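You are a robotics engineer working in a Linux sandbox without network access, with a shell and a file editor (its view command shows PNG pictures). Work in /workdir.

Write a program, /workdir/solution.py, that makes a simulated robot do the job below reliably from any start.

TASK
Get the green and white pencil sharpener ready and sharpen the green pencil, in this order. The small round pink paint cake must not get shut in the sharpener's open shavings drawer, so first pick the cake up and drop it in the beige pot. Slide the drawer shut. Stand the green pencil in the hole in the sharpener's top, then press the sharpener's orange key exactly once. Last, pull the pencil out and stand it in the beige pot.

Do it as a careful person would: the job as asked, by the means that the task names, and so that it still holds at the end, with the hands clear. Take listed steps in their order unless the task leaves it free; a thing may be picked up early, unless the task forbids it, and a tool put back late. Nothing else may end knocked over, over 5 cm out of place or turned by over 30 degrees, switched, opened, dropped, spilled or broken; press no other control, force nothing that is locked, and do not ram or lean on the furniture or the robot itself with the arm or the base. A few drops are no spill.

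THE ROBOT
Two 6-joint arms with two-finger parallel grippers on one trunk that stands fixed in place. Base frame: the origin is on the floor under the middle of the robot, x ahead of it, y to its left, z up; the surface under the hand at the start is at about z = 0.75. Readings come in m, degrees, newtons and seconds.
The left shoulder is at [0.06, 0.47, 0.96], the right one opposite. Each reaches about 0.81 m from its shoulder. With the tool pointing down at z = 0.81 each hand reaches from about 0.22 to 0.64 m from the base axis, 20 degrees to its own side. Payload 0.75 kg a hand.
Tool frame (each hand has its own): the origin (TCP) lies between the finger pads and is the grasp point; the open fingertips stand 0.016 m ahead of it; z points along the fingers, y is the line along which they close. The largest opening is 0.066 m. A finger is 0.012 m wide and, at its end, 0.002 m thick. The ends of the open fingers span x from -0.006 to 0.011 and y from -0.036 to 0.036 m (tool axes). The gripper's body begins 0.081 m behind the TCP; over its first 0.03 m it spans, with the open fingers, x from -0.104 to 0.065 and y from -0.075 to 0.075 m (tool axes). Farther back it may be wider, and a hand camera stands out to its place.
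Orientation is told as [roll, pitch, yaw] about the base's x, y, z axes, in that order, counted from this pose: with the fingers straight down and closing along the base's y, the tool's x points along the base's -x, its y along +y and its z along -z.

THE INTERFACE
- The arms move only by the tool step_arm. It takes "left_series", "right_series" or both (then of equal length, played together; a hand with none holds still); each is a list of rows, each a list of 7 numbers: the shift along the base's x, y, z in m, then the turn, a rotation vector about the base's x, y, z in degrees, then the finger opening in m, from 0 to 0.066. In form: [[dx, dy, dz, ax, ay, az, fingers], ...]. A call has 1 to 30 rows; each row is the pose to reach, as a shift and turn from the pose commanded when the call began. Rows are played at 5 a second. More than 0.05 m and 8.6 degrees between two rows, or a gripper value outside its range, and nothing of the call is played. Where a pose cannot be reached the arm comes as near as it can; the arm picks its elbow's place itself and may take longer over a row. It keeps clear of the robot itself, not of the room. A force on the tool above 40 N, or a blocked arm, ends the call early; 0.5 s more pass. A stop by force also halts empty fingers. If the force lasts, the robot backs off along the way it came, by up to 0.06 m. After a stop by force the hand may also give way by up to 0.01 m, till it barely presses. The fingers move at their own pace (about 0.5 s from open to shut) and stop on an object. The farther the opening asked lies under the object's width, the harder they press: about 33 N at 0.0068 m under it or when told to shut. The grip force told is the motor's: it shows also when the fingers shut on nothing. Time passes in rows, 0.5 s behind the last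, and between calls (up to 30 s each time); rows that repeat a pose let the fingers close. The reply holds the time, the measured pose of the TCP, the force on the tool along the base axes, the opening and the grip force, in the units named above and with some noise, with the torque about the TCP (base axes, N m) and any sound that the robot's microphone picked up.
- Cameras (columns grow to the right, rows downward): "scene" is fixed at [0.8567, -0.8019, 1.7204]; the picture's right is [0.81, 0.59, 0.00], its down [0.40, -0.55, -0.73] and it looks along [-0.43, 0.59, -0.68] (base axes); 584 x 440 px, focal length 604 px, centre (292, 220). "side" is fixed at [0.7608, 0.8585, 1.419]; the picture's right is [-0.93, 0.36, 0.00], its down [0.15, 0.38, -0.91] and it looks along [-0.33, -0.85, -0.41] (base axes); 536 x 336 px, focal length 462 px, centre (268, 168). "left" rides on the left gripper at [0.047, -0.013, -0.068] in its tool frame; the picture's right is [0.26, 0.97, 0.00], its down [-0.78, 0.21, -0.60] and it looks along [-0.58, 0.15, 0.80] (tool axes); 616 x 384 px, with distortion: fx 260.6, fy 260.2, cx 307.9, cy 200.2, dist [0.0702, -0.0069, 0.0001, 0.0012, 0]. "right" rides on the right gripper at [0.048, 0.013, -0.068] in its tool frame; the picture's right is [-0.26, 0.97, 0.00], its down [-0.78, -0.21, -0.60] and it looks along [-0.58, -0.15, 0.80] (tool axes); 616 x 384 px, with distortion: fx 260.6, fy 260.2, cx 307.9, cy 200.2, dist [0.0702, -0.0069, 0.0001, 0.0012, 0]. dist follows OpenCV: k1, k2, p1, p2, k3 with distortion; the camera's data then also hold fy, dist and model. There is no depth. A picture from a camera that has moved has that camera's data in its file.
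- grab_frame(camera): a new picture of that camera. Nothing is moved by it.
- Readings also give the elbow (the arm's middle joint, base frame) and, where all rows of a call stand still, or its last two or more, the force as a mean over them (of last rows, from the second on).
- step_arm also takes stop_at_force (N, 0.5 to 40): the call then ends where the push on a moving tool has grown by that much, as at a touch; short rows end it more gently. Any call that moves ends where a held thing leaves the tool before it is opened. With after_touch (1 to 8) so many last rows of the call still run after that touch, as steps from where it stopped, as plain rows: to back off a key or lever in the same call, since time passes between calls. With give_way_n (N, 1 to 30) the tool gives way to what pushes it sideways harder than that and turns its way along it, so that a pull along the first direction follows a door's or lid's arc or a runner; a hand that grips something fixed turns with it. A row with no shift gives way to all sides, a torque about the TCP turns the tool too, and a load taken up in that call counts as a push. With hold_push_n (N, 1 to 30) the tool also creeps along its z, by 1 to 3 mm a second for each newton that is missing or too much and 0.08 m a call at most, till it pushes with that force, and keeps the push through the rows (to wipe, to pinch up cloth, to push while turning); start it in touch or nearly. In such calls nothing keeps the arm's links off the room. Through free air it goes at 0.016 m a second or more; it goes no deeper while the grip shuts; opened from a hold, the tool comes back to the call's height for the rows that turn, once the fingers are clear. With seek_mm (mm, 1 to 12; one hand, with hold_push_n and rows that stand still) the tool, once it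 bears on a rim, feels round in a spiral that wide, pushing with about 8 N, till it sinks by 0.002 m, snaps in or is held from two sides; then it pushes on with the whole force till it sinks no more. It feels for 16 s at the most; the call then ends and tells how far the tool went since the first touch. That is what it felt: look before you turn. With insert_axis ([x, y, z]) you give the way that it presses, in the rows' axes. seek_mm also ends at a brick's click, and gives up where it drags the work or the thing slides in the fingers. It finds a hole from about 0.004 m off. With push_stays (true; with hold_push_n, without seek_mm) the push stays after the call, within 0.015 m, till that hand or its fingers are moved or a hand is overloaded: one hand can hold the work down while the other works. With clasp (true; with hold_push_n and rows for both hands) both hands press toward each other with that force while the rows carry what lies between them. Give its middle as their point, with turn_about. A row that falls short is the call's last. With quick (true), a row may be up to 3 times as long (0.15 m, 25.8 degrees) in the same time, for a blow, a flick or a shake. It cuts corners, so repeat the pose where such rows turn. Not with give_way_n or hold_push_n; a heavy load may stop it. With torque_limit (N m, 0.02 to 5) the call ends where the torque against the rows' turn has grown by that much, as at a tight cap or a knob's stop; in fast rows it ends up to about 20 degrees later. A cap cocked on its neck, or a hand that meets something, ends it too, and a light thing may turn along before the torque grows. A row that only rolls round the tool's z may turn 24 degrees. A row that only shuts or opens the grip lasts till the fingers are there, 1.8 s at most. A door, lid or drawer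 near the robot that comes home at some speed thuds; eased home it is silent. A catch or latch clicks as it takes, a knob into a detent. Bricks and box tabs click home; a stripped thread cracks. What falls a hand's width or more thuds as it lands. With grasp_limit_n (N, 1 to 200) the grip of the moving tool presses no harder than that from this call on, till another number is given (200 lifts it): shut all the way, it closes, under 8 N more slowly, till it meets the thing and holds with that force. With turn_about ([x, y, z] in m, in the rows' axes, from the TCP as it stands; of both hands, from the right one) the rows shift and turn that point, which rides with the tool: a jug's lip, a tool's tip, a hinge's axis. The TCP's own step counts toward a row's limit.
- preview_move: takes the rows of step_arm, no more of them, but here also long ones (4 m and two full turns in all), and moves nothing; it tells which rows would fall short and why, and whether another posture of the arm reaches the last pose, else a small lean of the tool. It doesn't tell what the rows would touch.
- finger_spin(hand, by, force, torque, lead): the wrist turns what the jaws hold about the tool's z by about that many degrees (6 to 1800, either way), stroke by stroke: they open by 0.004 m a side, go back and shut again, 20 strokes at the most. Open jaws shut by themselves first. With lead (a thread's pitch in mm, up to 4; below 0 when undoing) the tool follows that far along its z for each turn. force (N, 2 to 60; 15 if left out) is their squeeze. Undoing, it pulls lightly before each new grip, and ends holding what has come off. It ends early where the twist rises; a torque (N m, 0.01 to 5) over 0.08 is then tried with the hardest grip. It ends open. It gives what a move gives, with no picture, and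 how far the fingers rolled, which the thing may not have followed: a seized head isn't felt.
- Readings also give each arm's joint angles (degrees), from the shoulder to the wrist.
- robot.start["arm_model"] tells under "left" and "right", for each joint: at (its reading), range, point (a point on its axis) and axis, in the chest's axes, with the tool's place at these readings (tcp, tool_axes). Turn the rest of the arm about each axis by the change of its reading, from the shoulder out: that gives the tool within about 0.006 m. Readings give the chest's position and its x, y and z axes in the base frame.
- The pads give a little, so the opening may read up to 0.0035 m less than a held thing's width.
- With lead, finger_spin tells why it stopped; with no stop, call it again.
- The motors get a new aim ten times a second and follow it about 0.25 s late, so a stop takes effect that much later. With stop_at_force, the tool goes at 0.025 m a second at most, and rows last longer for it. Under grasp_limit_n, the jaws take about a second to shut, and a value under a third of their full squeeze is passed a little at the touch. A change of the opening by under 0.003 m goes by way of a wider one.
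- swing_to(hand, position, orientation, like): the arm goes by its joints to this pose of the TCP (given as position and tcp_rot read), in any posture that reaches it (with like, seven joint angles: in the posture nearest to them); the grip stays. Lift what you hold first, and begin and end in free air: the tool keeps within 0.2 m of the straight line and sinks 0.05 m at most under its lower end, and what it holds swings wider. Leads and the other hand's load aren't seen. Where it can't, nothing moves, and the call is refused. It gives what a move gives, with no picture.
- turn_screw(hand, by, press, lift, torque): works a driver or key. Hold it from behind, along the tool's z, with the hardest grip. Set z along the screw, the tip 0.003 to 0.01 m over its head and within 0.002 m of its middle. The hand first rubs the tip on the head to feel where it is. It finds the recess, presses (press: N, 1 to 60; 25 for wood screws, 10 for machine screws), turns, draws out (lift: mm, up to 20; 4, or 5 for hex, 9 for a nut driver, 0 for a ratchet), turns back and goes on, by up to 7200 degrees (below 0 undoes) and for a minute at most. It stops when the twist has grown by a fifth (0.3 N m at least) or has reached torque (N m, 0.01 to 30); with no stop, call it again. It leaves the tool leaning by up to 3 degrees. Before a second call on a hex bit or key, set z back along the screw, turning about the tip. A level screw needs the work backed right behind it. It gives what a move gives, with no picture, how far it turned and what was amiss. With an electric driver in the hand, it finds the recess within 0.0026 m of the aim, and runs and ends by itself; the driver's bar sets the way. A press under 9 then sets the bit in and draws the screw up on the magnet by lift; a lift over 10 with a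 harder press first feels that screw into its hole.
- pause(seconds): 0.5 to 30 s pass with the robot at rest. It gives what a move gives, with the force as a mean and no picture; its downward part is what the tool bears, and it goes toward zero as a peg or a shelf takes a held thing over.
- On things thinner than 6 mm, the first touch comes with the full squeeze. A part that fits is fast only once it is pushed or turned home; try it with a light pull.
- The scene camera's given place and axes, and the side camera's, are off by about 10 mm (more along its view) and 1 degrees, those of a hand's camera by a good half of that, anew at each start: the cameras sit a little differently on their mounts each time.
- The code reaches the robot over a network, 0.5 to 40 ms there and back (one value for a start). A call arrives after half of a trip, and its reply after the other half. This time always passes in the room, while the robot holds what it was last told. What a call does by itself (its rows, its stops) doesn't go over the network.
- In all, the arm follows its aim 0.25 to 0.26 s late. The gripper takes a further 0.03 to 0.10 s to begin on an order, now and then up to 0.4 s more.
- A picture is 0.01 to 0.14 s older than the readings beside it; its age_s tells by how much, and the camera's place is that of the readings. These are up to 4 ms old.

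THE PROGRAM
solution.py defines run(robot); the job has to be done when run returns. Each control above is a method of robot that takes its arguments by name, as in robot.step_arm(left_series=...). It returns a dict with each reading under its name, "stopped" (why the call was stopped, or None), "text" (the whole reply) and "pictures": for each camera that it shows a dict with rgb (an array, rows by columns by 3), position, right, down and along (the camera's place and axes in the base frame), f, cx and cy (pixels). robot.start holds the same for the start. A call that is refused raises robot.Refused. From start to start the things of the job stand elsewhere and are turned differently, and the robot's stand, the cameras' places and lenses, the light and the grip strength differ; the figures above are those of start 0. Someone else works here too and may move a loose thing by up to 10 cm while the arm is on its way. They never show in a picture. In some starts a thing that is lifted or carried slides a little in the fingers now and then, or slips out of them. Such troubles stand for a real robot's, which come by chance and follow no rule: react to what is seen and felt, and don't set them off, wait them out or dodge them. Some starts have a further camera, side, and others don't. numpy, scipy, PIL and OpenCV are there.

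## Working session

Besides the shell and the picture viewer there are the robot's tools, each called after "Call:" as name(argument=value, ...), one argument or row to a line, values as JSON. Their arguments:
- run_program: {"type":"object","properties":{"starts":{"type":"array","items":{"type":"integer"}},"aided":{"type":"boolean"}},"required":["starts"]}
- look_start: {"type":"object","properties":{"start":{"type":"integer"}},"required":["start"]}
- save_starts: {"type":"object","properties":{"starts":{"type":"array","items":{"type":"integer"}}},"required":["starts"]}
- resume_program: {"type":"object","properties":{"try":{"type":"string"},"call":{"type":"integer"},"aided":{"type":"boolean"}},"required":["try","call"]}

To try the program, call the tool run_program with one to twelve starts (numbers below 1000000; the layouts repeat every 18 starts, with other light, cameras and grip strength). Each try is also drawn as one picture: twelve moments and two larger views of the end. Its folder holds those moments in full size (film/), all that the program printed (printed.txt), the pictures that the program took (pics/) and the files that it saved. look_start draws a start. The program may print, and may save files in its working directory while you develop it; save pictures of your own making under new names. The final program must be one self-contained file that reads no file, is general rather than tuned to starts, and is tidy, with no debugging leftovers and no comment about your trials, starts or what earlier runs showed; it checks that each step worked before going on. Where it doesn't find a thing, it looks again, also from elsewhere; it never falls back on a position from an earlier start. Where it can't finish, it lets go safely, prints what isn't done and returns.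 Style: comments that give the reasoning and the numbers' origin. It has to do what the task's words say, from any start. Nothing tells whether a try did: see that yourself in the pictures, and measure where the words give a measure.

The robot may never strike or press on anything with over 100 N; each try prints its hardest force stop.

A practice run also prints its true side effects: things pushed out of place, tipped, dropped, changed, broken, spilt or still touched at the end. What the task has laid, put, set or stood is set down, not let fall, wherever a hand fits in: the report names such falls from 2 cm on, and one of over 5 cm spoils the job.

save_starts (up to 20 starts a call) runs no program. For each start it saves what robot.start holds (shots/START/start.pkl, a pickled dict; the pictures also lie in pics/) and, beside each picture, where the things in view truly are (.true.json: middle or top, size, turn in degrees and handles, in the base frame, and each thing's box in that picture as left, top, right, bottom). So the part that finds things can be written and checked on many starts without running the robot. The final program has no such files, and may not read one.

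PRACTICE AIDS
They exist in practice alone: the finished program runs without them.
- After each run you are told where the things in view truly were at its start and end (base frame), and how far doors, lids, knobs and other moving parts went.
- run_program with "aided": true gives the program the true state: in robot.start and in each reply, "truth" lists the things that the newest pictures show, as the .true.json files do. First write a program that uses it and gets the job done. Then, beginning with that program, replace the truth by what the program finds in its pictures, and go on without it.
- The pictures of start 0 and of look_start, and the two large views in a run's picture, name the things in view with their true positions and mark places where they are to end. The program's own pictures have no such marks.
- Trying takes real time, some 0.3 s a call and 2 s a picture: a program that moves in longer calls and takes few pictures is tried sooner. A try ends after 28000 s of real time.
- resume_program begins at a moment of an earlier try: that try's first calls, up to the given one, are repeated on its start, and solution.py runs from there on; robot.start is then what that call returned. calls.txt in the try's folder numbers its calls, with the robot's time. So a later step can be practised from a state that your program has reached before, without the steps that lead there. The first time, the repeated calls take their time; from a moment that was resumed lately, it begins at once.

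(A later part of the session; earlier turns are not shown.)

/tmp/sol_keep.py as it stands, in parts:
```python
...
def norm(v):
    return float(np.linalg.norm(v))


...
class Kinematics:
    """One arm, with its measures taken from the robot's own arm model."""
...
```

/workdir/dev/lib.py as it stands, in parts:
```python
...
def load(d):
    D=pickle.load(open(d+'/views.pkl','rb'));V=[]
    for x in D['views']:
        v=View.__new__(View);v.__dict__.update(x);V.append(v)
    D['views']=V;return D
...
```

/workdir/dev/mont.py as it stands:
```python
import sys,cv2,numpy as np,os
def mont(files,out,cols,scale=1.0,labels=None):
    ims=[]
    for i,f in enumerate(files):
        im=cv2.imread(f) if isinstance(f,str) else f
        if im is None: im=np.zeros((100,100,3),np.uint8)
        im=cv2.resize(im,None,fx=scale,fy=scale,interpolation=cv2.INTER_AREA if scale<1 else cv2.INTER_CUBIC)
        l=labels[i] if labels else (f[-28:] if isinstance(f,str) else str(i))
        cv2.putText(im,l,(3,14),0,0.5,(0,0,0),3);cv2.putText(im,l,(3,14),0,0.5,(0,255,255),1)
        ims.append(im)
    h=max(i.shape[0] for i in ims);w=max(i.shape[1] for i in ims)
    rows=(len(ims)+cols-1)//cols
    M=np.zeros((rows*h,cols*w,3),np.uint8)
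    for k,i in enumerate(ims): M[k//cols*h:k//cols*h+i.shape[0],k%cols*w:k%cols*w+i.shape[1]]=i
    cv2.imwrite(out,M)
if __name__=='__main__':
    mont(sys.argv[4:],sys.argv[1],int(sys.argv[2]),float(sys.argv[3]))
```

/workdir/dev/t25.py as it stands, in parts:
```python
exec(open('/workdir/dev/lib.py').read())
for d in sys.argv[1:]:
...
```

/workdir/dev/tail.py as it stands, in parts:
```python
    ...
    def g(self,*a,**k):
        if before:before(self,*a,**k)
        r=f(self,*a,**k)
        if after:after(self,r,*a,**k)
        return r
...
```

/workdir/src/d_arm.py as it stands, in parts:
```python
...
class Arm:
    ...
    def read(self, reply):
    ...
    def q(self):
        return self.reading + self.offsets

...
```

View /workdir/runs/015_start38/film.png

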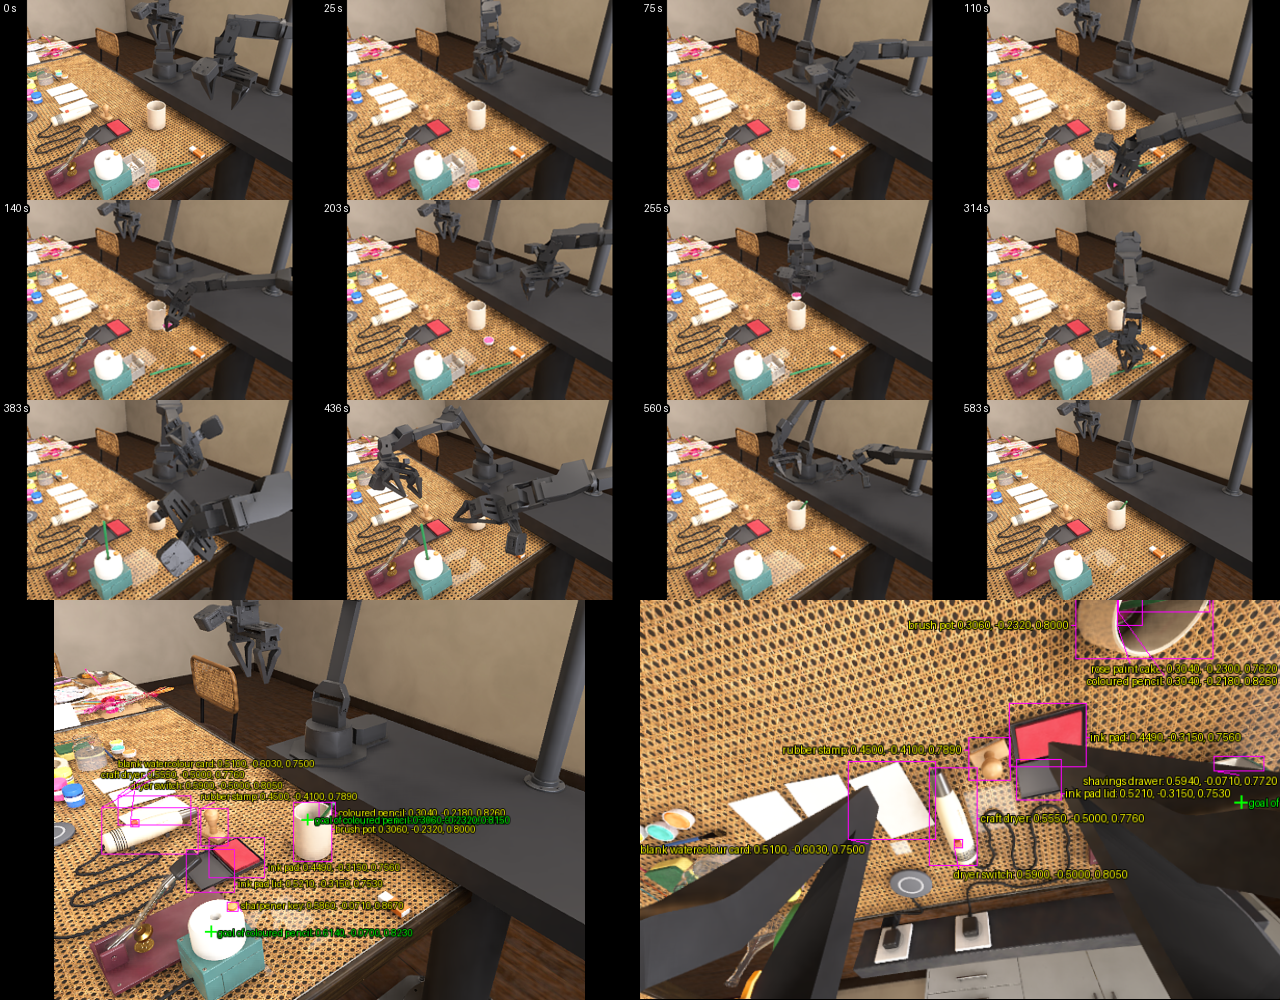

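```bash
cd /workdir; cat > dev/t27.py <<'E'
exec(open('/workdir/dev/lib.py').read())
import re
rows=[]
for d in sorted(glob.glob('runs/01[0345]_*')):
    if not os.path.exists(d+'/views.pkl'):continue
    D=load(d);L=open(d+'/moves.txt').read().split('\n')[:-1]
    k=Kinematics(D['start'],'left')
    for s in 'lr':
        ls=[l for l in L if l.split()[1]==s];side={'l':'left','r':'right'}[s];q=None
        for l in ls:
            t=float(l.split()[0]);g=[np.array(x.replace(',',' ').split(),float) for x in re.findall(r'\[([^\]]*)\]',l)[:4]]
            if q is not None:q=q+g[0]+g[1]
            vs=[v for v in D['views'] if abs(v.t-t)<0.6]
            if vs:q=vs[0].q[side].copy()
            if q is not None:rows.append((q[2]-k.crank,norm(g[3]),int(d.split('start')[1])))
print(k.upper,k.fore,k.hand)
R=np.array(rows)
for a in (10,20,25,30,35,40,45,50,60,70):
    m=(R[:,0]>=a)&(R[:,0]<a+(5 if 20<=a<50 else 10))
    if m.any():print(a,m.sum(),np.percentile(R[m,1],[50,90,100]).round(),R[m][R[m,1].argmax(),2])
E
python3 dev/t27.py
```

```text
0.305833173478614 0.3000486293919704 0.19971714998967915
10 2 [17. 27. 30.] 38.0
20 8 [13. 20. 22.] 37.0
25 22 [15. 22. 30.] 12.0
30 14 [18. 27. 35.] 10.0
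35 42 [14. 25. 34.] 40.0
40 64 [12. 20. 28.] 3.0
45 82 [13. 23. 29.] 37.0
50 174 [ 8. 18. 26.] 37.0
60 169 [ 7. 14. 23.] 10.0
70 138 [ 5. 12. 16.] 7.0
```

```bash
cd /workdir && ls && wc -l src/* dev/* && cat dev/mk.sh dev/ed.py dev/n.sh
```

```text
__pycache__
dev
pics
runs
shots
solution.py
src
start0
     84 src/a_geometry.py
     68 src/b_kinematics.py
    222 src/c_view.py
    215 src/d_arm.py
    376 src/e_find.py
     77 src/f_room.py
    235 src/g_plan.py
    475 src/h_job.py
     40 dev/base0.py
     11 dev/cams.py
     13 dev/crop.py
      9 dev/data.py
      6 dev/ed.py
     40 dev/exp1.py
     39 dev/exp2.py
     26 dev/exp3.py
     42 dev/kin0.py
     58 dev/lat0.py
     49 dev/lib.py
    233 dev/m1.png
   8696 dev/m2.png
      1 dev/mk.sh
     17 dev/mont.py
      2 dev/n.sh
     31 dev/plan0.py
     11 dev/r5.py
     12 dev/reg.py
     12 dev/summ.py
      6 dev/t1.py
     10 dev/t10.py
      7 dev/t11.py
     81 dev/t12.py
     17 dev/t13.py
     14 dev/t14.py
     22 dev/t15.py
      8 dev/t16.py
      5 dev/t17.py
     12 dev/t18.py
      8 dev/t19.py
     15 dev/t2.py
      8 dev/t20.py
      8 dev/t21.py
     17 dev/t22.py
     17 dev/t23.py
      5 dev/t24.py
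     10 dev/t25.py
      8 dev/t26.py
     20 dev/t27.py
     21 dev/t3.py
     36 dev/t4.py
     14 dev/t5.py
     24 dev/t6.py
     42 dev/t7.py
     21 dev/t8.py
     18 dev/t9.py
     54 dev/tail.py
     25 dev/vis0.py
  11653 total
cd /workdir; cat src/[a-y]_*.py > solution.py; [ "$1" = final ] || cat dev/tail.py >> solution.py; python3 -m py_compile solution.py
def sub(p,a,b):
    p='/workdir/'+p;s=open(p).read();assert s.count(a)==1,(p,a,s.count(a));open(p,'w').write(s.replace(a,b))
def between(p,a,b,new):
    p='/workdir/'+p;s=open(p).read();i=s.index(a);k=s.index(b,i) if b else len(s);open(p,'w').write(s[:i]+new+s[k:])
A,B,C,D,E,F,G,H=['src/'+n+'.py' for n in('a_geometry','b_kinematics','c_view','d_arm','e_find','f_room','g_plan','h_job')]
T='dev/tail.py'
# brief notes of a run
grep -v settled $1/notes.txt | sed -e 's/array//g' -e 's/np.float64//g' -e 's/  */ /g' -e 's/\(\.[0-9][0-9][0-9][0-9]\)[0-9]*/\1/g' | cut -c1-${2:-150}
```

```bash
cd /workdir && cat src/a_* src/b_*
```

```text
from collections import namedtuple
from itertools import product

import cv2
import numpy as np
from scipy.ndimage import (binary_closing, binary_opening, distance_transform_edt, find_objects, label,
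                           uniform_filter)
from scipy.optimize import least_squares
from scipy.spatial import cKDTree
from scipy.spatial.transform import Rotation

# ----------------------------------------------------------------------------
# Geometry helpers. Lengths in m, angles in degrees, a pose is (position, axes).
# ----------------------------------------------------------------------------
UP = np.array([0.0, 0.0, 1.0])
FINGERS_DOWN = np.diag([-1.0, 1.0, -1.0])   # tool axes at roll = pitch = yaw = 0


def rot_z(angle):
    c, s = np.cos(np.radians(angle)), np.sin(np.radians(angle))
    return np.array([[c, -s, 0.0], [s, c, 0.0], [0.0, 0.0, 1.0]])


def rot_y(angle):
    c, s = np.cos(np.radians(angle)), np.sin(np.radians(angle))
    return np.array([[c, 0.0, s], [0.0, 1.0, 0.0], [-s, 0.0, c]])


def rot_x(angle):
    c, s = np.cos(np.radians(angle)), np.sin(np.radians(angle))
    return np.array([[1.0, 0.0, 0.0], [0.0, c, -s], [0.0, s, c]])


def to_matrix(rotvec):
    return cv2.Rodrigues(np.radians(np.asarray(rotvec, float)))[0]


def to_rotvec(matrix):
    return Rotation.from_matrix(matrix).as_rotvec(degrees=True)


def norm(v):
    return float(np.linalg.norm(v))


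def unit(v):
    return np.asarray(v, float) / np.linalg.norm(v)


def wrap(angle):
    return (angle + 180.0) % 360.0 - 180.0


def heading(v):
    return float(np.degrees(np.arctan2(v[1], v[0])))


def level(angle):
    """The horizontal unit vector with this heading."""
    return rot_z(angle)[:, 0]


def at_height(point, z):
    return np.array([point[0], point[1], z])


def angle_between(a, b):
    return float(np.degrees(np.arccos(np.clip(unit(a) @ unit(b), -1.0, 1.0))))


def turn_between(axes, other_axes):
    return norm(to_rotvec(axes @ other_axes.T))


def shortest_turn(a, b):
    """The smallest rotation that takes direction a to direction b."""
    axis = np.cross(unit(a), unit(b))
    return to_matrix(axis / (norm(axis) + 1e-12) * angle_between(a, b))


def tool_axes(yaw, tilt=0.0, lean=0.0):
    """Fingers down, swung forward (toward heading yaw) by tilt and sideways by lean."""
    return rot_z(yaw) @ rot_x(lean) @ rot_y(180.0 - tilt)


# ----------------------------------------------------------------------------
# Kinematics: waist, shoulder, elbow, forearm roll, wrist pitch, wrist roll.
# All functions take one posture or an array of them.
# ----------------------------------------------------------------------------
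def _spin(angles, first, second):
    """Rotation matrices that turn axis `first` toward axis `second`."""
    a = np.radians(angles)
    m = np.zeros(np.shape(a) + (3, 3))
    m[..., 3 - first - second, 3 - first - second] = 1.0
    m[..., first, first] = m[..., second, second] = np.cos(a)
    m[..., second, first], m[..., first, second] = np.sin(a), -np.sin(a)
    return m


class Kinematics:
    """One arm, with its measures taken from the robot's own arm model."""

    def __init__(self, start, side):
        model = start["arm_model"][side]
        point = np.array(model["point"])
        # The left arm counts its three roll joints the other way round; joint 2 is a dummy.
        self.signs = np.array([-1, 1, 1, -1, 1, -1]) if side == "left" else np.ones(6)
        self.limits = np.delete(np.array(model["range"]), 2, axis=0)
        self.shoulder = np.array(start["chest position"]) + point[1]
        self.upper, self.fore = norm(point[3] - point[1]), norm(point[5] - point[3])
        self.hand = norm(model["tcp"] - point[5])
        self.crank = np.degrees(np.arctan2(0.06, 0.3))    # the upper arm is 0.3 m long with a 0.06 m dog-leg

    def from_reading(self, angles):
        return np.delete(np.array(angles, float), 2) * self.signs

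    def links(self, q):
        """Elbow, wrist, TCP and tool axes."""
        q = np.asarray(q, float)
        waist = _spin(q[..., 0], 0, 1)
        elbow = self.shoulder + self.upper * (waist @ _spin(q[..., 1] + self.crank, 2, 0))[..., 2]
        fore = waist @ _spin(q[..., 1] + q[..., 2], 2, 0)
        wrist = elbow + self.fore * fore[..., 2]
        axes = fore @ _spin(q[..., 3], 0, 1) @ _spin(q[..., 4], 2, 0) @ _spin(q[..., 5], 0, 1)
        return elbow, wrist, wrist + self.hand * axes[..., 2], axes

    def forward(self, q):
        return self.links(q)[2:]

    def inverse(self, pos, axes, roll=0.0):
        """Elbow-up posture with the forearm roll nearest to `roll`; out of reach, the arm is straight."""
        w = pos - self.hand * axes[..., 2] - self.shoulder
        d = np.minimum(np.linalg.norm(w, axis=-1), self.upper + self.fore - 1e-6)
        chord = np.degrees(np.arctan2(np.hypot(w[..., 0], w[..., 1]), w[..., 2]))
        at_shoulder = np.degrees(np.arccos((self.upper ** 2 + d * d - self.fore ** 2) / (2 * self.upper * d)))
        at_wrist = np.degrees(np.arccos((self.fore ** 2 + d * d - self.upper ** 2) / (2 * self.fore * d)))
        waist = np.degrees(np.arctan2(w[..., 1], w[..., 0]))
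        shoulder = chord - at_shoulder - self.crank
        m = np.swapaxes(_spin(waist, 0, 1) @ _spin(chord + at_wrist, 2, 0), -1, -2) @ axes
        fore_roll = np.degrees(np.arctan2(m[..., 1, 2], m[..., 0, 2]))
        pitch = np.degrees(np.arccos(np.clip(m[..., 2, 2], -1.0, 1.0)))
        hand_roll = np.degrees(np.arctan2(m[..., 2, 1], -m[..., 2, 0]))
        flip = np.abs(wrap(fore_roll - roll)) > 90.0
        return np.stack([waist, shoulder, chord + at_wrist - shoulder, wrap(fore_roll + 180.0 * flip),
                         np.where(flip, -pitch, pitch), wrap(hand_roll + 180.0 * flip)], -1)

    def room(self, q):
        """Degrees left to the nearest joint limit. The elbow counts as spent 10 degrees short of straight."""
        low = self.limits[:, 0].copy()
        low[2] = self.crank + 10.0
        return np.minimum(q - low, self.limits[:, 1] - q).min(-1)
```

```bash
cd /workdir && cat src/c_* src/d_*
```

```text
# ----------------------------------------------------------------------------
# Pictures and where they were taken from
# ----------------------------------------------------------------------------
class View:
    """One picture with its lens and its (correctable) pose."""

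    def __init__(self, picture):
        self.rgb = np.ascontiguousarray(np.asarray(picture["rgb"])[..., :3], dtype=np.uint8)
        self.pos = np.array(picture["position"], float)
        u, _, vt = np.linalg.svd(np.column_stack([picture["right"], picture["down"], picture["along"]]))
        self.axes = u @ vt
        self.f = float(picture["f"])
        self.lens = np.array([[self.f, 0.0, picture["cx"]],
                              [0.0, picture.get("fy", self.f), picture["cy"]],
                              [0.0, 0.0, 1.0]])
        self.dist = np.array(picture.get("dist", np.zeros(5)), float)
        self.located = False     # True once the pose comes from the table's weave
        self.bare = None         # then: the cells of the weave that the picture shows
        self.taken = None        # of a hand's picture: joint readings, and its given pose in the tool frame

    def project(self, points):
        """Pixels of points; what is behind or far beside the camera lands outside the picture."""
        c = (np.asarray(points, float) - self.pos) @ self.axes
        depth = np.maximum(c[..., 2], 1e-4)
        x, y = c[..., 0] / depth, c[..., 1] / depth
        k1, k2, p1, p2, k3 = self.dist
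        r2 = np.minimum(x * x + y * y, 3.0)
        radial = 1.0 + r2 * (k1 + r2 * (k2 + r2 * k3))
        near = r2 < 3.0
        u = x * radial + near * (2 * p1 * x * y + p2 * (r2 + 2 * x * x))
        v = y * radial + near * (p1 * (r2 + 2 * y * y) + 2 * p2 * x * y)
        return np.stack([u * self.lens[0, 0] + self.lens[0, 2], v * self.lens[1, 1] + self.lens[1, 2]], -1)

    def rays(self, pixels):
        pixels = np.asarray(pixels, float)
        flat = cv2.undistortPointsIter(pixels.reshape(-1, 1, 2), self.lens, self.dist, None, None,
                                       (cv2.TERM_CRITERIA_COUNT, 12, 0)).reshape(-1, 2)
        d = np.column_stack([flat, np.ones(len(flat))]) @ self.axes.T
        return (d / np.linalg.norm(d, axis=1, keepdims=True)).reshape(pixels.shape[:-1] + (3,))

    def on_plane(self, pixels, z):
        """Where the rays of these pixels meet the level plane at height z."""
        d = self.rays(pixels)
        return self.pos + d * ((z - self.pos[2]) / np.minimum(d[..., 2:], -0.02))

    def shows(self, points, margin=0.0):
        uv = self.project(points)
        size = np.array(self.rgb.shape[1::-1]) - 1.0
        return ((uv >= margin) & (uv <= size - margin)).all(-1)

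    def sample(self, points, image, outside=0.0):
        """The image's values at the pixels of a 2-d array of points."""
        uv = np.clip(self.project(points), -1e4, 1e4).astype(np.float32)
        return cv2.remap(image, uv[..., 0], uv[..., 1], cv2.INTER_LINEAR, borderValue=outside)

    def pixel_size(self, point):
        """Metres that one pixel spans at this point."""
        return float((np.asarray(point) - self.pos) @ self.axes[:, 2]) / self.f


def plane_grid(x_range, y_range, z, step):
    x, y = np.meshgrid(np.arange(*x_range, step), np.arange(*y_range, step), indexing="ij")
    return np.stack([x, y, np.full_like(x, z)], -1)


# The table top is woven cane: a square lattice of dark holes that runs along the base's axes.
WEAVE_PITCH = np.array([0.0145, 0.0133])    # hole to hole along x and y, measured against known things
WEAVE_Z = 0.744                              # it lies under 6 mm of glass
CELL_SAMPLES = 10                           # samples across one cell for its fingerprint
MAP_FIRST, MAP_SHAPE = np.array([0, -56]), (72, 84)   # cells: about x 0 to 1.04 m, y -0.74 to 0.37 m


class Weave:
    """Finds a camera's true pose from the weave.

    The readings are centimetres and degrees off, and the hole allows a few millimetres. The lattice
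    tells a camera's tilt, turn, height and its place within a cell; no two cells of the weave look
    quite alike, so comparing them with a map gathered from this run's own pictures tells which cell.
    """

    def __init__(self):
        self.prints = np.zeros(MAP_SHAPE + (CELL_SAMPLES ** 2,), np.float32)
        self.origin = None

    def locate(self, view, doubt):
        """Corrects the view's pose, looking up to `doubt` cells away. Leaves it as it is on failure.

        With no doubt, the pose has to be good to a third of a cell and a degree already.
        """
        pos, axes = view.pos, view.axes
        for _ in range(2):      # after a large turn, the holes are found better a second time
            fit = self._fit_lattice(view)
            if fit is None or fit[2] < 1.0:
                break
        view.located = fit is not None and self._match_cells(view, *fit[:2], doubt)
        if not doubt and (norm(view.pos - pos) > 0.005 or turn_between(view.axes, axes) > 1.0):
            view.located = False
        if not view.located:
            view.pos, view.axes = pos, axes
        return view.located

    @staticmethod
    def _hole_pixels(view):
        """Dark spots of a hole's size in the picture laid flat on the table."""
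        step = 0.0012
        reach = min(3.0 * (view.pos[2] - WEAVE_Z), 1.2)      # farther off the view is too flat
        coarse = plane_grid((0.15, 0.85), (-0.6, 0.3), WEAVE_Z, 0.01)
        seen = coarse[view.shows(coarse) & (np.linalg.norm(coarse - view.pos, axis=-1) < reach + 0.1)]
        if len(seen) < 30:
            return np.zeros((0, 2))
        low, high = seen.min(0) - 0.01, seen.max(0) + 0.01
        grid = plane_grid((low[0], high[0]), (low[1], high[1]), WEAVE_Z, step)
        flat = view.sample(grid, cv2.GaussianBlur(view.rgb[..., 0].astype(np.float32), (0, 0), 0.6))
        fine, wide = cv2.GaussianBlur(flat, (0, 0), 1.8), cv2.GaussianBlur(flat, (0, 0), 3.6)
        dark = (wide - fine) / (wide + 20.0)
        inside = cv2.erode((flat > 0).astype(np.uint8), np.ones((11, 11)), borderValue=0) > 0
        i, j = np.nonzero((dark == cv2.dilate(dark, np.ones((7, 7)))) & (dark > 0.07) & inside)
        peak = dark[i, j]
        di = 0.5 * (dark[i - 1, j] - dark[i + 1, j]) / (dark[i - 1, j] + dark[i + 1, j] - 2 * peak - 1e-9)
        dj = 0.5 * (dark[i, j - 1] - dark[i, j + 1]) / (dark[i, j - 1] + dark[i, j + 1] - 2 * peak - 1e-9)
        return view.project(grid[i, j] + step * np.column_stack([di, dj, 0 * di]))

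    def _fit_lattice(self, view):
        """Turns and lifts the view till the holes form the lattice.

        Returns the holes' cells, the lattice's phase and how many degrees the view was turned.
        """
        pixels = self._hole_pixels(view)
        if len(pixels) < 25:
            return None
        rays = view.rays(pixels)

        def cells(change):
            d = rays @ to_matrix(change[:3]).T
            drop = WEAVE_Z - view.pos[2] - 0.01 * change[3]
            return (view.pos[:2] + d[:, :2] * (drop / np.minimum(d[:, 2:], -0.02))) / WEAVE_PITCH

        # First by the steps between neighbours, which needs no numbering of the holes.
        change = np.zeros(4)
        for tolerance in (0.3, 0.2, 0.15):
            at = cells(change)
            tree, pairs = cKDTree(at), []
            for step in ((1, 0), (0, 1)):
                ahead, neighbour = tree.query(at + step)
                in_row = np.nonzero((ahead < tolerance) & (tree.query(at - step)[0] < tolerance))[0]
                pairs.append(np.column_stack([in_row, neighbour[in_row], np.tile(step, (len(in_row), 1))]))
            pairs = np.vstack(pairs)
            if len(pairs) < 20:
                return None

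            def step_errors(c):
                at = cells(c)
                return (at[pairs[:, 1]] - at[pairs[:, 0]] - pairs[:, 2:]).ravel()

            change = least_squares(step_errors, change, loss="soft_l1", f_scale=0.05, xtol=1e-4).x
        # Then by the holes' places in the whole lattice.
        holes = np.unique(pairs[:, :2])
        for _ in range(2):
            at = cells(change)[holes]
            phase = np.angle(np.exp(2j * np.pi * at).mean(0)) / (2 * np.pi)
            index = np.round(at - phase)
            fit = least_squares(lambda c: (cells(c)[holes] - index - c[4:]).ravel(), np.r_[change, phase],
                                loss="cauchy", f_scale=0.08, xtol=1e-5)
            change, phase = fit.x[:4], fit.x[4:]
        good = np.abs(fit.fun.reshape(-1, 2)).max(1) < 0.12
        if good.sum() < 50 or good.mean() < 0.6:
            return None
        view.axes = to_matrix(change[:3]) @ view.axes
        view.pos = view.pos + UP * 0.01 * change[3]
        return index[good].astype(int), phase, norm(change)

    def _match_cells(self, view, index, phase, doubt):
        """Shifts the view by the whole cells at which its fingerprints fit the map; adds them to it."""
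        if self.origin is not None:
            whole = np.round(self.origin - phase).astype(int)
            index, phase = index - whole, phase + whole
        index = index[((index - MAP_FIRST > doubt) & (index - MAP_FIRST < np.array(MAP_SHAPE) - 1 - doubt)).all(1)]
        if len(index) < 20:
            return False
        across = (np.arange(CELL_SAMPLES) + 0.5) / CELL_SAMPLES - 0.5
        offsets = np.stack(np.meshgrid(across, across, indexing="ij"), -1).reshape(-1, 2)
        xy = (index[:, None] + phase + offsets) * WEAVE_PITCH
        blur = max(0.3, 0.0005 / np.median([view.pixel_size(at_height(p, WEAVE_Z)) for p in xy[::5, 0]]))
        image = cv2.GaussianBlur(view.rgb[..., 1].astype(np.float32), (0, 0), blur)
        looks = view.sample(np.dstack([xy, np.full(xy.shape[:2], WEAVE_Z)]), image)
        looks = (looks - looks.mean(1, keepdims=True)) / (looks.std(1, keepdims=True) + 1e-3)
        # A fingerprint is what sets a cell apart from the mean of its neighbours.
        i, j = (index - MAP_FIRST).T
        sheet, filled = np.zeros_like(self.prints), np.zeros(MAP_SHAPE, np.float32)
        sheet[i, j], filled[i, j] = looks, 1.0
        prints = looks - uniform_filter(sheet, (3, 3, 1))[i, j] / uniform_filter(filled, 3)[i, j, None]
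        prints /= np.linalg.norm(prints, axis=1, keepdims=True) + 1e-3

        shift = (0, 0)
        if self.origin is None:
            self.origin = phase
        elif doubt:
            length = np.linalg.norm(self.prints, axis=-1) + 1e-6
            scores = {}
            for a in range(-doubt, doubt + 1):
                for b in range(-doubt, doubt + 1):
                    likeness = (self.prints[i + a, j + b] * prints).sum(1) / length[i + a, j + b]
                    scores[a, b] = likeness.sum() / np.sqrt(max((length[i + a, j + b] > 0.01).sum(), 15))
            second, best = sorted(scores.values())[-2:]
            # The best of the wrong shifts scores about 1, the right one 4 to 10.
            if best < 2.0 or best < 1.6 * second:
                return False
            shift = max(scores, key=scores.get)
        view.pos = view.pos + at_height((shift + self.origin - phase) * WEAVE_PITCH, 0.0)
        view.bare = np.zeros(MAP_SHAPE, bool)
        view.bare[i + shift[0], j + shift[1]] = True
        if doubt:
            self.prints[i + shift[0], j + shift[1]] += prints
        return True

    def shows_bare(self, view, points):
        """Whether the view shows bare weave behind these points, so that nothing can be at them."""
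        behind = view.pos + (points - view.pos) * ((view.pos[2] - WEAVE_Z) / (view.pos[2] - points[..., 2:]))
        cell = np.round(behind[..., :2] / WEAVE_PITCH - self.origin).astype(int) - MAP_FIRST
        cell = np.clip(cell, 0, np.array(MAP_SHAPE) - 1)
        return view.bare[cell[..., 0], cell[..., 1]] & (points[..., 2] < view.pos[2])

# ----------------------------------------------------------------------------
# Moving an arm to true poses
# ----------------------------------------------------------------------------
OPEN = 0.066
ROW_SHIFT, ROW_TURN = 0.047, 8.2      # a little under what one row may hold
# A joint rests this many degrees short of its aim, on the side it came from (measured at the readings).
FRICTION = np.array([0.12, 1.15, 0.45, 0.15, 0.27, 0.15])

# The hand as balls (x, y, z, radius) in the tool frame, measured in the other hand's camera.
# A finger's y counts outward from its pad. The radii hold some millimetres for the arm's errors.
FINGER_BALLS = np.array([(x * side, y, z, radius) for x, y, z, radius in (
    (0.004, 0.001, 0.014, 0.002), (0.006, 0.004, 0.002, 0.005), (0.011, 0.009, -0.018, 0.011),
    (0.017, 0.014, -0.043, 0.017), (0.010, 0.015, -0.065, 0.022)) for side in (1, -1)])
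BODY_BALLS = np.array([(-0.004, y, -0.087, 0.030) for y in (-0.06, -0.03, 0.0, 0.03, 0.06)]       # finger rail
                      + [(0.053, y, -0.083, 0.020) for y in (-0.014, 0.014)]                      # small camera
                      + [(-0.095, 0.0, -0.118, 0.038), (-0.05, 0.0, -0.125, 0.028)]               # box on its back
                      + [(-0.008, 0.0, -0.125, 0.038), (0.0, 0.0, -0.16, 0.045)])                 # motors
TIP_BALLS = 8       # the first so many balls of both fingers may come down to the table
TIP_AHEAD, TIP_HALF_WIDTH = 0.016, 0.006
FLARE = 0.4         # from its end a finger widens by this much a length, to either side and at its back


class Setback(Exception):
    """Something did not go as planned; the step is begun anew from what is seen."""


class Arm:
    """Moves one arm by its true joint angles.

    A reading is the true angle less a fixed offset of up to some degrees. The offsets, and how the
    camera sits on the hand, are fitted to the pictures that the weave has located.
    """

    def __init__(self, robot, side):
        self.robot, self.side, self.other = robot, side, None
        self.told = Kinematics(robot.start, side)       # the arm as the readings have it
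        self.kin = Kinematics(robot.start, side)        # the arm where it truly stands
        self.offsets = np.zeros(6)
        self.mount = np.zeros(6)        # camera's shift (mm) and turn, in its own axes
        self.shots = []                 # for each located picture: how it was taken, and its true pose
        self.push = np.array([-FRICTION, FRICTION])     # extra aim that a joint needs going down / up
        self.aim = None                 # the commanded pose, known exactly after anchor()
        self.opening = OPEN
        self.clicks = 0                 # how many of this arm's moves have made something click
        self.load = np.zeros((0, 4))    # balls of what the hand holds
        self.read(robot.start)
        first = View(robot.start["pictures"][side])
        self.place(first)
        self.camera_in_tool = first.taken[1:]

    def read(self, reply):
        side = self.side
        self.reply = reply
        self.width = reply[side + "_grip_width"]
        self.reading = self.told.from_reading(reply[side + "_joint angles"])
        # The pose is told more finely than the joints; use it wherever it fixes them well.
        if abs(self.reading[4]) > 12.0 and self.reading[2] > 22.0:
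            axes = Rotation.from_euler("xyz", reply[side + "_tcp_rot"], degrees=True).as_matrix() @ FINGERS_DOWN
            self.reading = self.told.inverse(np.array(reply[side + "_position"]), axes, self.reading[3])

    @property
    def q(self):
        return self.reading + self.offsets

    @property
    def pose(self):
        return self.kin.forward(self.q)

    def solve(self, pos, axes):
        return self.kin.inverse(np.asarray(pos, float), axes, self.q[3])

    def room(self, q):
        return self.kin.room(q - self.offsets)

    def balls(self, q, opening, loaded=True):
        """Centres and radii of balls that cover the arm in these postures."""
        fingers = (FINGER_BALLS + [0.0, opening / 2.0, 0.0, 0.0])[:, None] * [[1, 1, 1, 1], [1, -1, 1, 1]]
        hand = np.vstack([fingers.reshape(-1, 4), BODY_BALLS, self.load[:None if loaded else 0]])
        elbow, wrist, pos, axes = self.kin.links(q)
        forearm = elbow[..., None, :] + np.linspace(0.0, 1.0, 6)[:, None] * (wrist - elbow)[..., None, :]
        centres = np.concatenate([pos[..., None, :] + hand[:, :3] @ np.swapaxes(axes, -1, -2), forearm], -2)
        return centres, np.r_[hand[:, 3], [0.05] * 6]

    def gap_to_other(self, centres, radii):
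        """The least room between these balls and the other arm as it stands."""
        their, their_radii = self.other.balls(self.other.q, self.other.width)
        distance = np.linalg.norm(centres[..., None, :] - their, axis=-1)
        return (distance - their_radii - radii[:, None]).min((-1, -2))

    # -- calibration ---------------------------------------------------------
    def _camera(self, readings, pos_in_tool, axes_in_tool, offsets, shift, mount):
        pos, axes = self.told.forward(readings + offsets)
        camera_axes = axes @ axes_in_tool
        camera_pos = pos + shift + (axes @ pos_in_tool[..., None])[..., 0] + camera_axes @ mount[:3] / 1000.0
        return camera_pos, camera_axes @ to_matrix(mount[3:])

    def place(self, view):
        """Gives a picture of this hand the pose that the calibration has for it."""
        if view.taken is None:
            pos, axes = self.told.forward(self.reading)
            view.taken = self.reading.copy(), axes.T @ (view.pos - pos), axes.T @ view.axes
        view.pos, view.axes = self._camera(*view.taken, self.offsets, self.kin.shoulder - self.told.shoulder,
                                           self.mount)

    def calibrate(self, view):
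        """Fits the joints' offsets, the shoulder's place and the camera's mount, with one more picture."""
        self.shots.append((*view.taken, view.pos, view.axes))
        *taken, seen_pos, seen_axes = (np.array(column) for column in zip(*self.shots))
        # A picture is good to about 0.5 mm and 0.1 degrees; the newest are nearest to the work at hand.
        weight = np.ones((len(self.shots), 1))
        weight[-2:] = 1.5
        spread = np.r_[[2.5] * 6, 20.0, 20.0, 4.0, [5.0] * 3, [0.4] * 3]      # what is to be expected of each

        def errors(x):
            pos, axes = self._camera(*taken, x[:6], x[6:9] / 1000.0, x[9:])
            turn = to_rotvec(seen_axes @ np.swapaxes(axes, 1, 2))
            return np.r_[(weight * np.hstack([(seen_pos - pos) / 0.0005, turn / 0.1])).ravel(), x / spread]

        start = np.r_[self.offsets, 1000.0 * (self.kin.shoulder - self.told.shoulder), self.mount]
        x = least_squares(errors, start, loss="soft_l1", f_scale=2.0).x
        self.offsets, self.kin.shoulder, self.mount = x[:6], self.told.shoulder + x[6:9] / 1000.0, x[9:]

    # -- motion --------------------------------------------------------------
    def _rest_aim(self, readings):
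        """The aim that leaves the joints at these readings with no pull against their friction."""
        wrist = self.told.links(readings)[1]
        reach = np.linalg.norm((wrist - self.told.shoulder)[..., :2], axis=-1)
        # The arm's weight sags the shoulder by 1.1 degrees at 0.38 m of reach and 1.75 at 0.55 m.
        return readings - np.array([0, -0.2, 0.25, 0, 0.15, 0]) - reach[..., None] * np.array([0, 3.55, 0, 0, 0, 0])

    def anchor(self):
        """Rows count from the commanded pose, which no reading tells; swing_to sets it outright."""
        aim = self._rest_aim(self.reading)
        pos, axes = self.told.forward(aim)
        angles = Rotation.from_matrix(axes @ FINGERS_DOWN).as_euler("xyz", degrees=True)
        like = np.insert(aim * self.told.signs, 2, 0.0)
        self.read(self.robot.swing_to(hand=self.side, position=pos.tolist(), orientation=angles.tolist(),
                                      like=like.tolist()))
        self.aim = pos, axes

    def _step(self, rows):
        reply = self.robot.step_arm(**{self.side + "_series": rows})
        self.read(reply)
        self.other.read(reply)
        self.clicks += "click" in str(reply.get("heard"))
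        if reply["stopped"]:
            self.aim = self.told.forward(self.reading)      # a stop sets the command to the reading
            raise Setback(reply["stopped"])

    def _play(self, aims):
        """Sends these joint aims as rows, with rows put in between wherever a step is too long."""
        poses, last = [], self.told.inverse(*self.aim, aims[0][3])
        for aim in aims:
            for count in range(1, 40):
                pos, axes = self.told.forward(np.linspace(last, aim, count + 1))
                pos[0], axes[0] = poses[-1] if poses else self.aim
                turns = np.linalg.norm(to_rotvec(axes[1:] @ np.swapaxes(axes[:-1], 1, 2)), axis=1)
                if np.linalg.norm(np.diff(pos, axis=0), axis=1).max() < ROW_SHIFT and turns.max() < ROW_TURN:
                    break
            poses += zip(pos[1:], axes[1:])
            last = aim
        while poses:
            # A call's turn is one rotation vector, so it has to stay well under a half turn.
            turns = to_rotvec(np.array([axes for _, axes in poses[:30]]) @ self.aim[1].T)
            count = int(np.argmax(np.r_[np.linalg.norm(turns, axis=1) > 150.0, True]))
            rows = [[*(pos - self.aim[0]).tolist(), *turn.tolist(), self.opening]
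                    for (pos, _), turn in zip(poses[:count], turns)]
            self._step(rows)
            self.aim, poses = poses[count - 1], poses[count:]

    def follow(self, path, learn=True, relax=True):
        """Goes through these true postures, one a row, each joint aimed beyond its friction."""
        path = np.asarray(path) - self.offsets
        steps = np.diff(np.vstack([self.reading, path]), axis=0)
        way = np.clip(steps / 0.03, -1.0, 1.0)
        extra = np.where(way > 0, self.push[1], self.push[0]) * np.abs(way)
        aims = self._rest_aim(path) + extra
        # Two rows let the joints arrive; taking the extra off again keeps them from creeping on.
        self._play([*aims, aims[-1], aims[-1]] + [self._rest_aim(path[-1])] * relax)
        if learn:
            short = np.clip(path[-1] - self.reading, -0.4, 0.4) * (np.abs(way[-1]) == 1.0)
            self.push[(way[-1] > 0).astype(int), np.arange(6)] += 0.6 * short
            self.push = np.clip(self.push, [-FRICTION - 0.6, FRICTION - 0.7], [-FRICTION + 0.7, FRICTION + 0.6])

    def joint_path(self, start, goal, step=0.035):
        """A straight path in the joints, eased at both ends, in rows of at most `step` at the TCP."""
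        pos, axes = self.kin.forward(np.linspace(start, goal, 12))
        turn = np.linalg.norm(to_rotvec(axes[1:] @ np.swapaxes(axes[:-1], 1, 2)), axis=1).sum()
        rows = max(np.linalg.norm(np.diff(pos, axis=0), axis=1).sum() / step, turn / (200.0 * step),
                   np.abs(goal - start).max() / 9.0)
        share = np.linspace(0.0, 1.0, int(np.ceil(1.25 * rows)) + 2)[1:, None]
        return start + (goal - start) * (0.5 * share + 0.25 * (1.0 - np.cos(np.pi * share)))

    def line_path(self, pos, axes, step):
        """A path that takes the TCP straight to this pose."""
        here, now = self.pose
        turn = to_rotvec(axes @ now.T)
        share = np.linspace(0.0, 1.0, int(max(norm(pos - here) / step, norm(turn) / 4.0)) + 2)[1:, None]
        return self.solve(here + (pos - here) * share, Rotation.from_rotvec(turn * share, degrees=True).as_matrix() @ now)

    def move_line(self, pos, axes=None, step=0.015, **how):
        self.follow(self.line_path(np.asarray(pos, float), self.pose[1] if axes is None else axes, step), **how)

    def settle(self, pos, axes, tolerance=0.0012, point=np.zeros(3), tries=6, **how):
        """Nudges the arm till this point of the tool is where the pose has it (one tolerance, or one an axis)."""
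        for _ in range(tries):
            here, now = self.pose
            if norm((pos + axes @ point - here - now @ point) / tolerance) < 1.0 and turn_between(axes, now) < 1.0:
                return
            self.move_line(pos, axes, step=0.008, **how)

    def grip(self, opening):
        self.opening = float(opening)
        self._step([[0.0] * 6 + [self.opening]] * 2)
```

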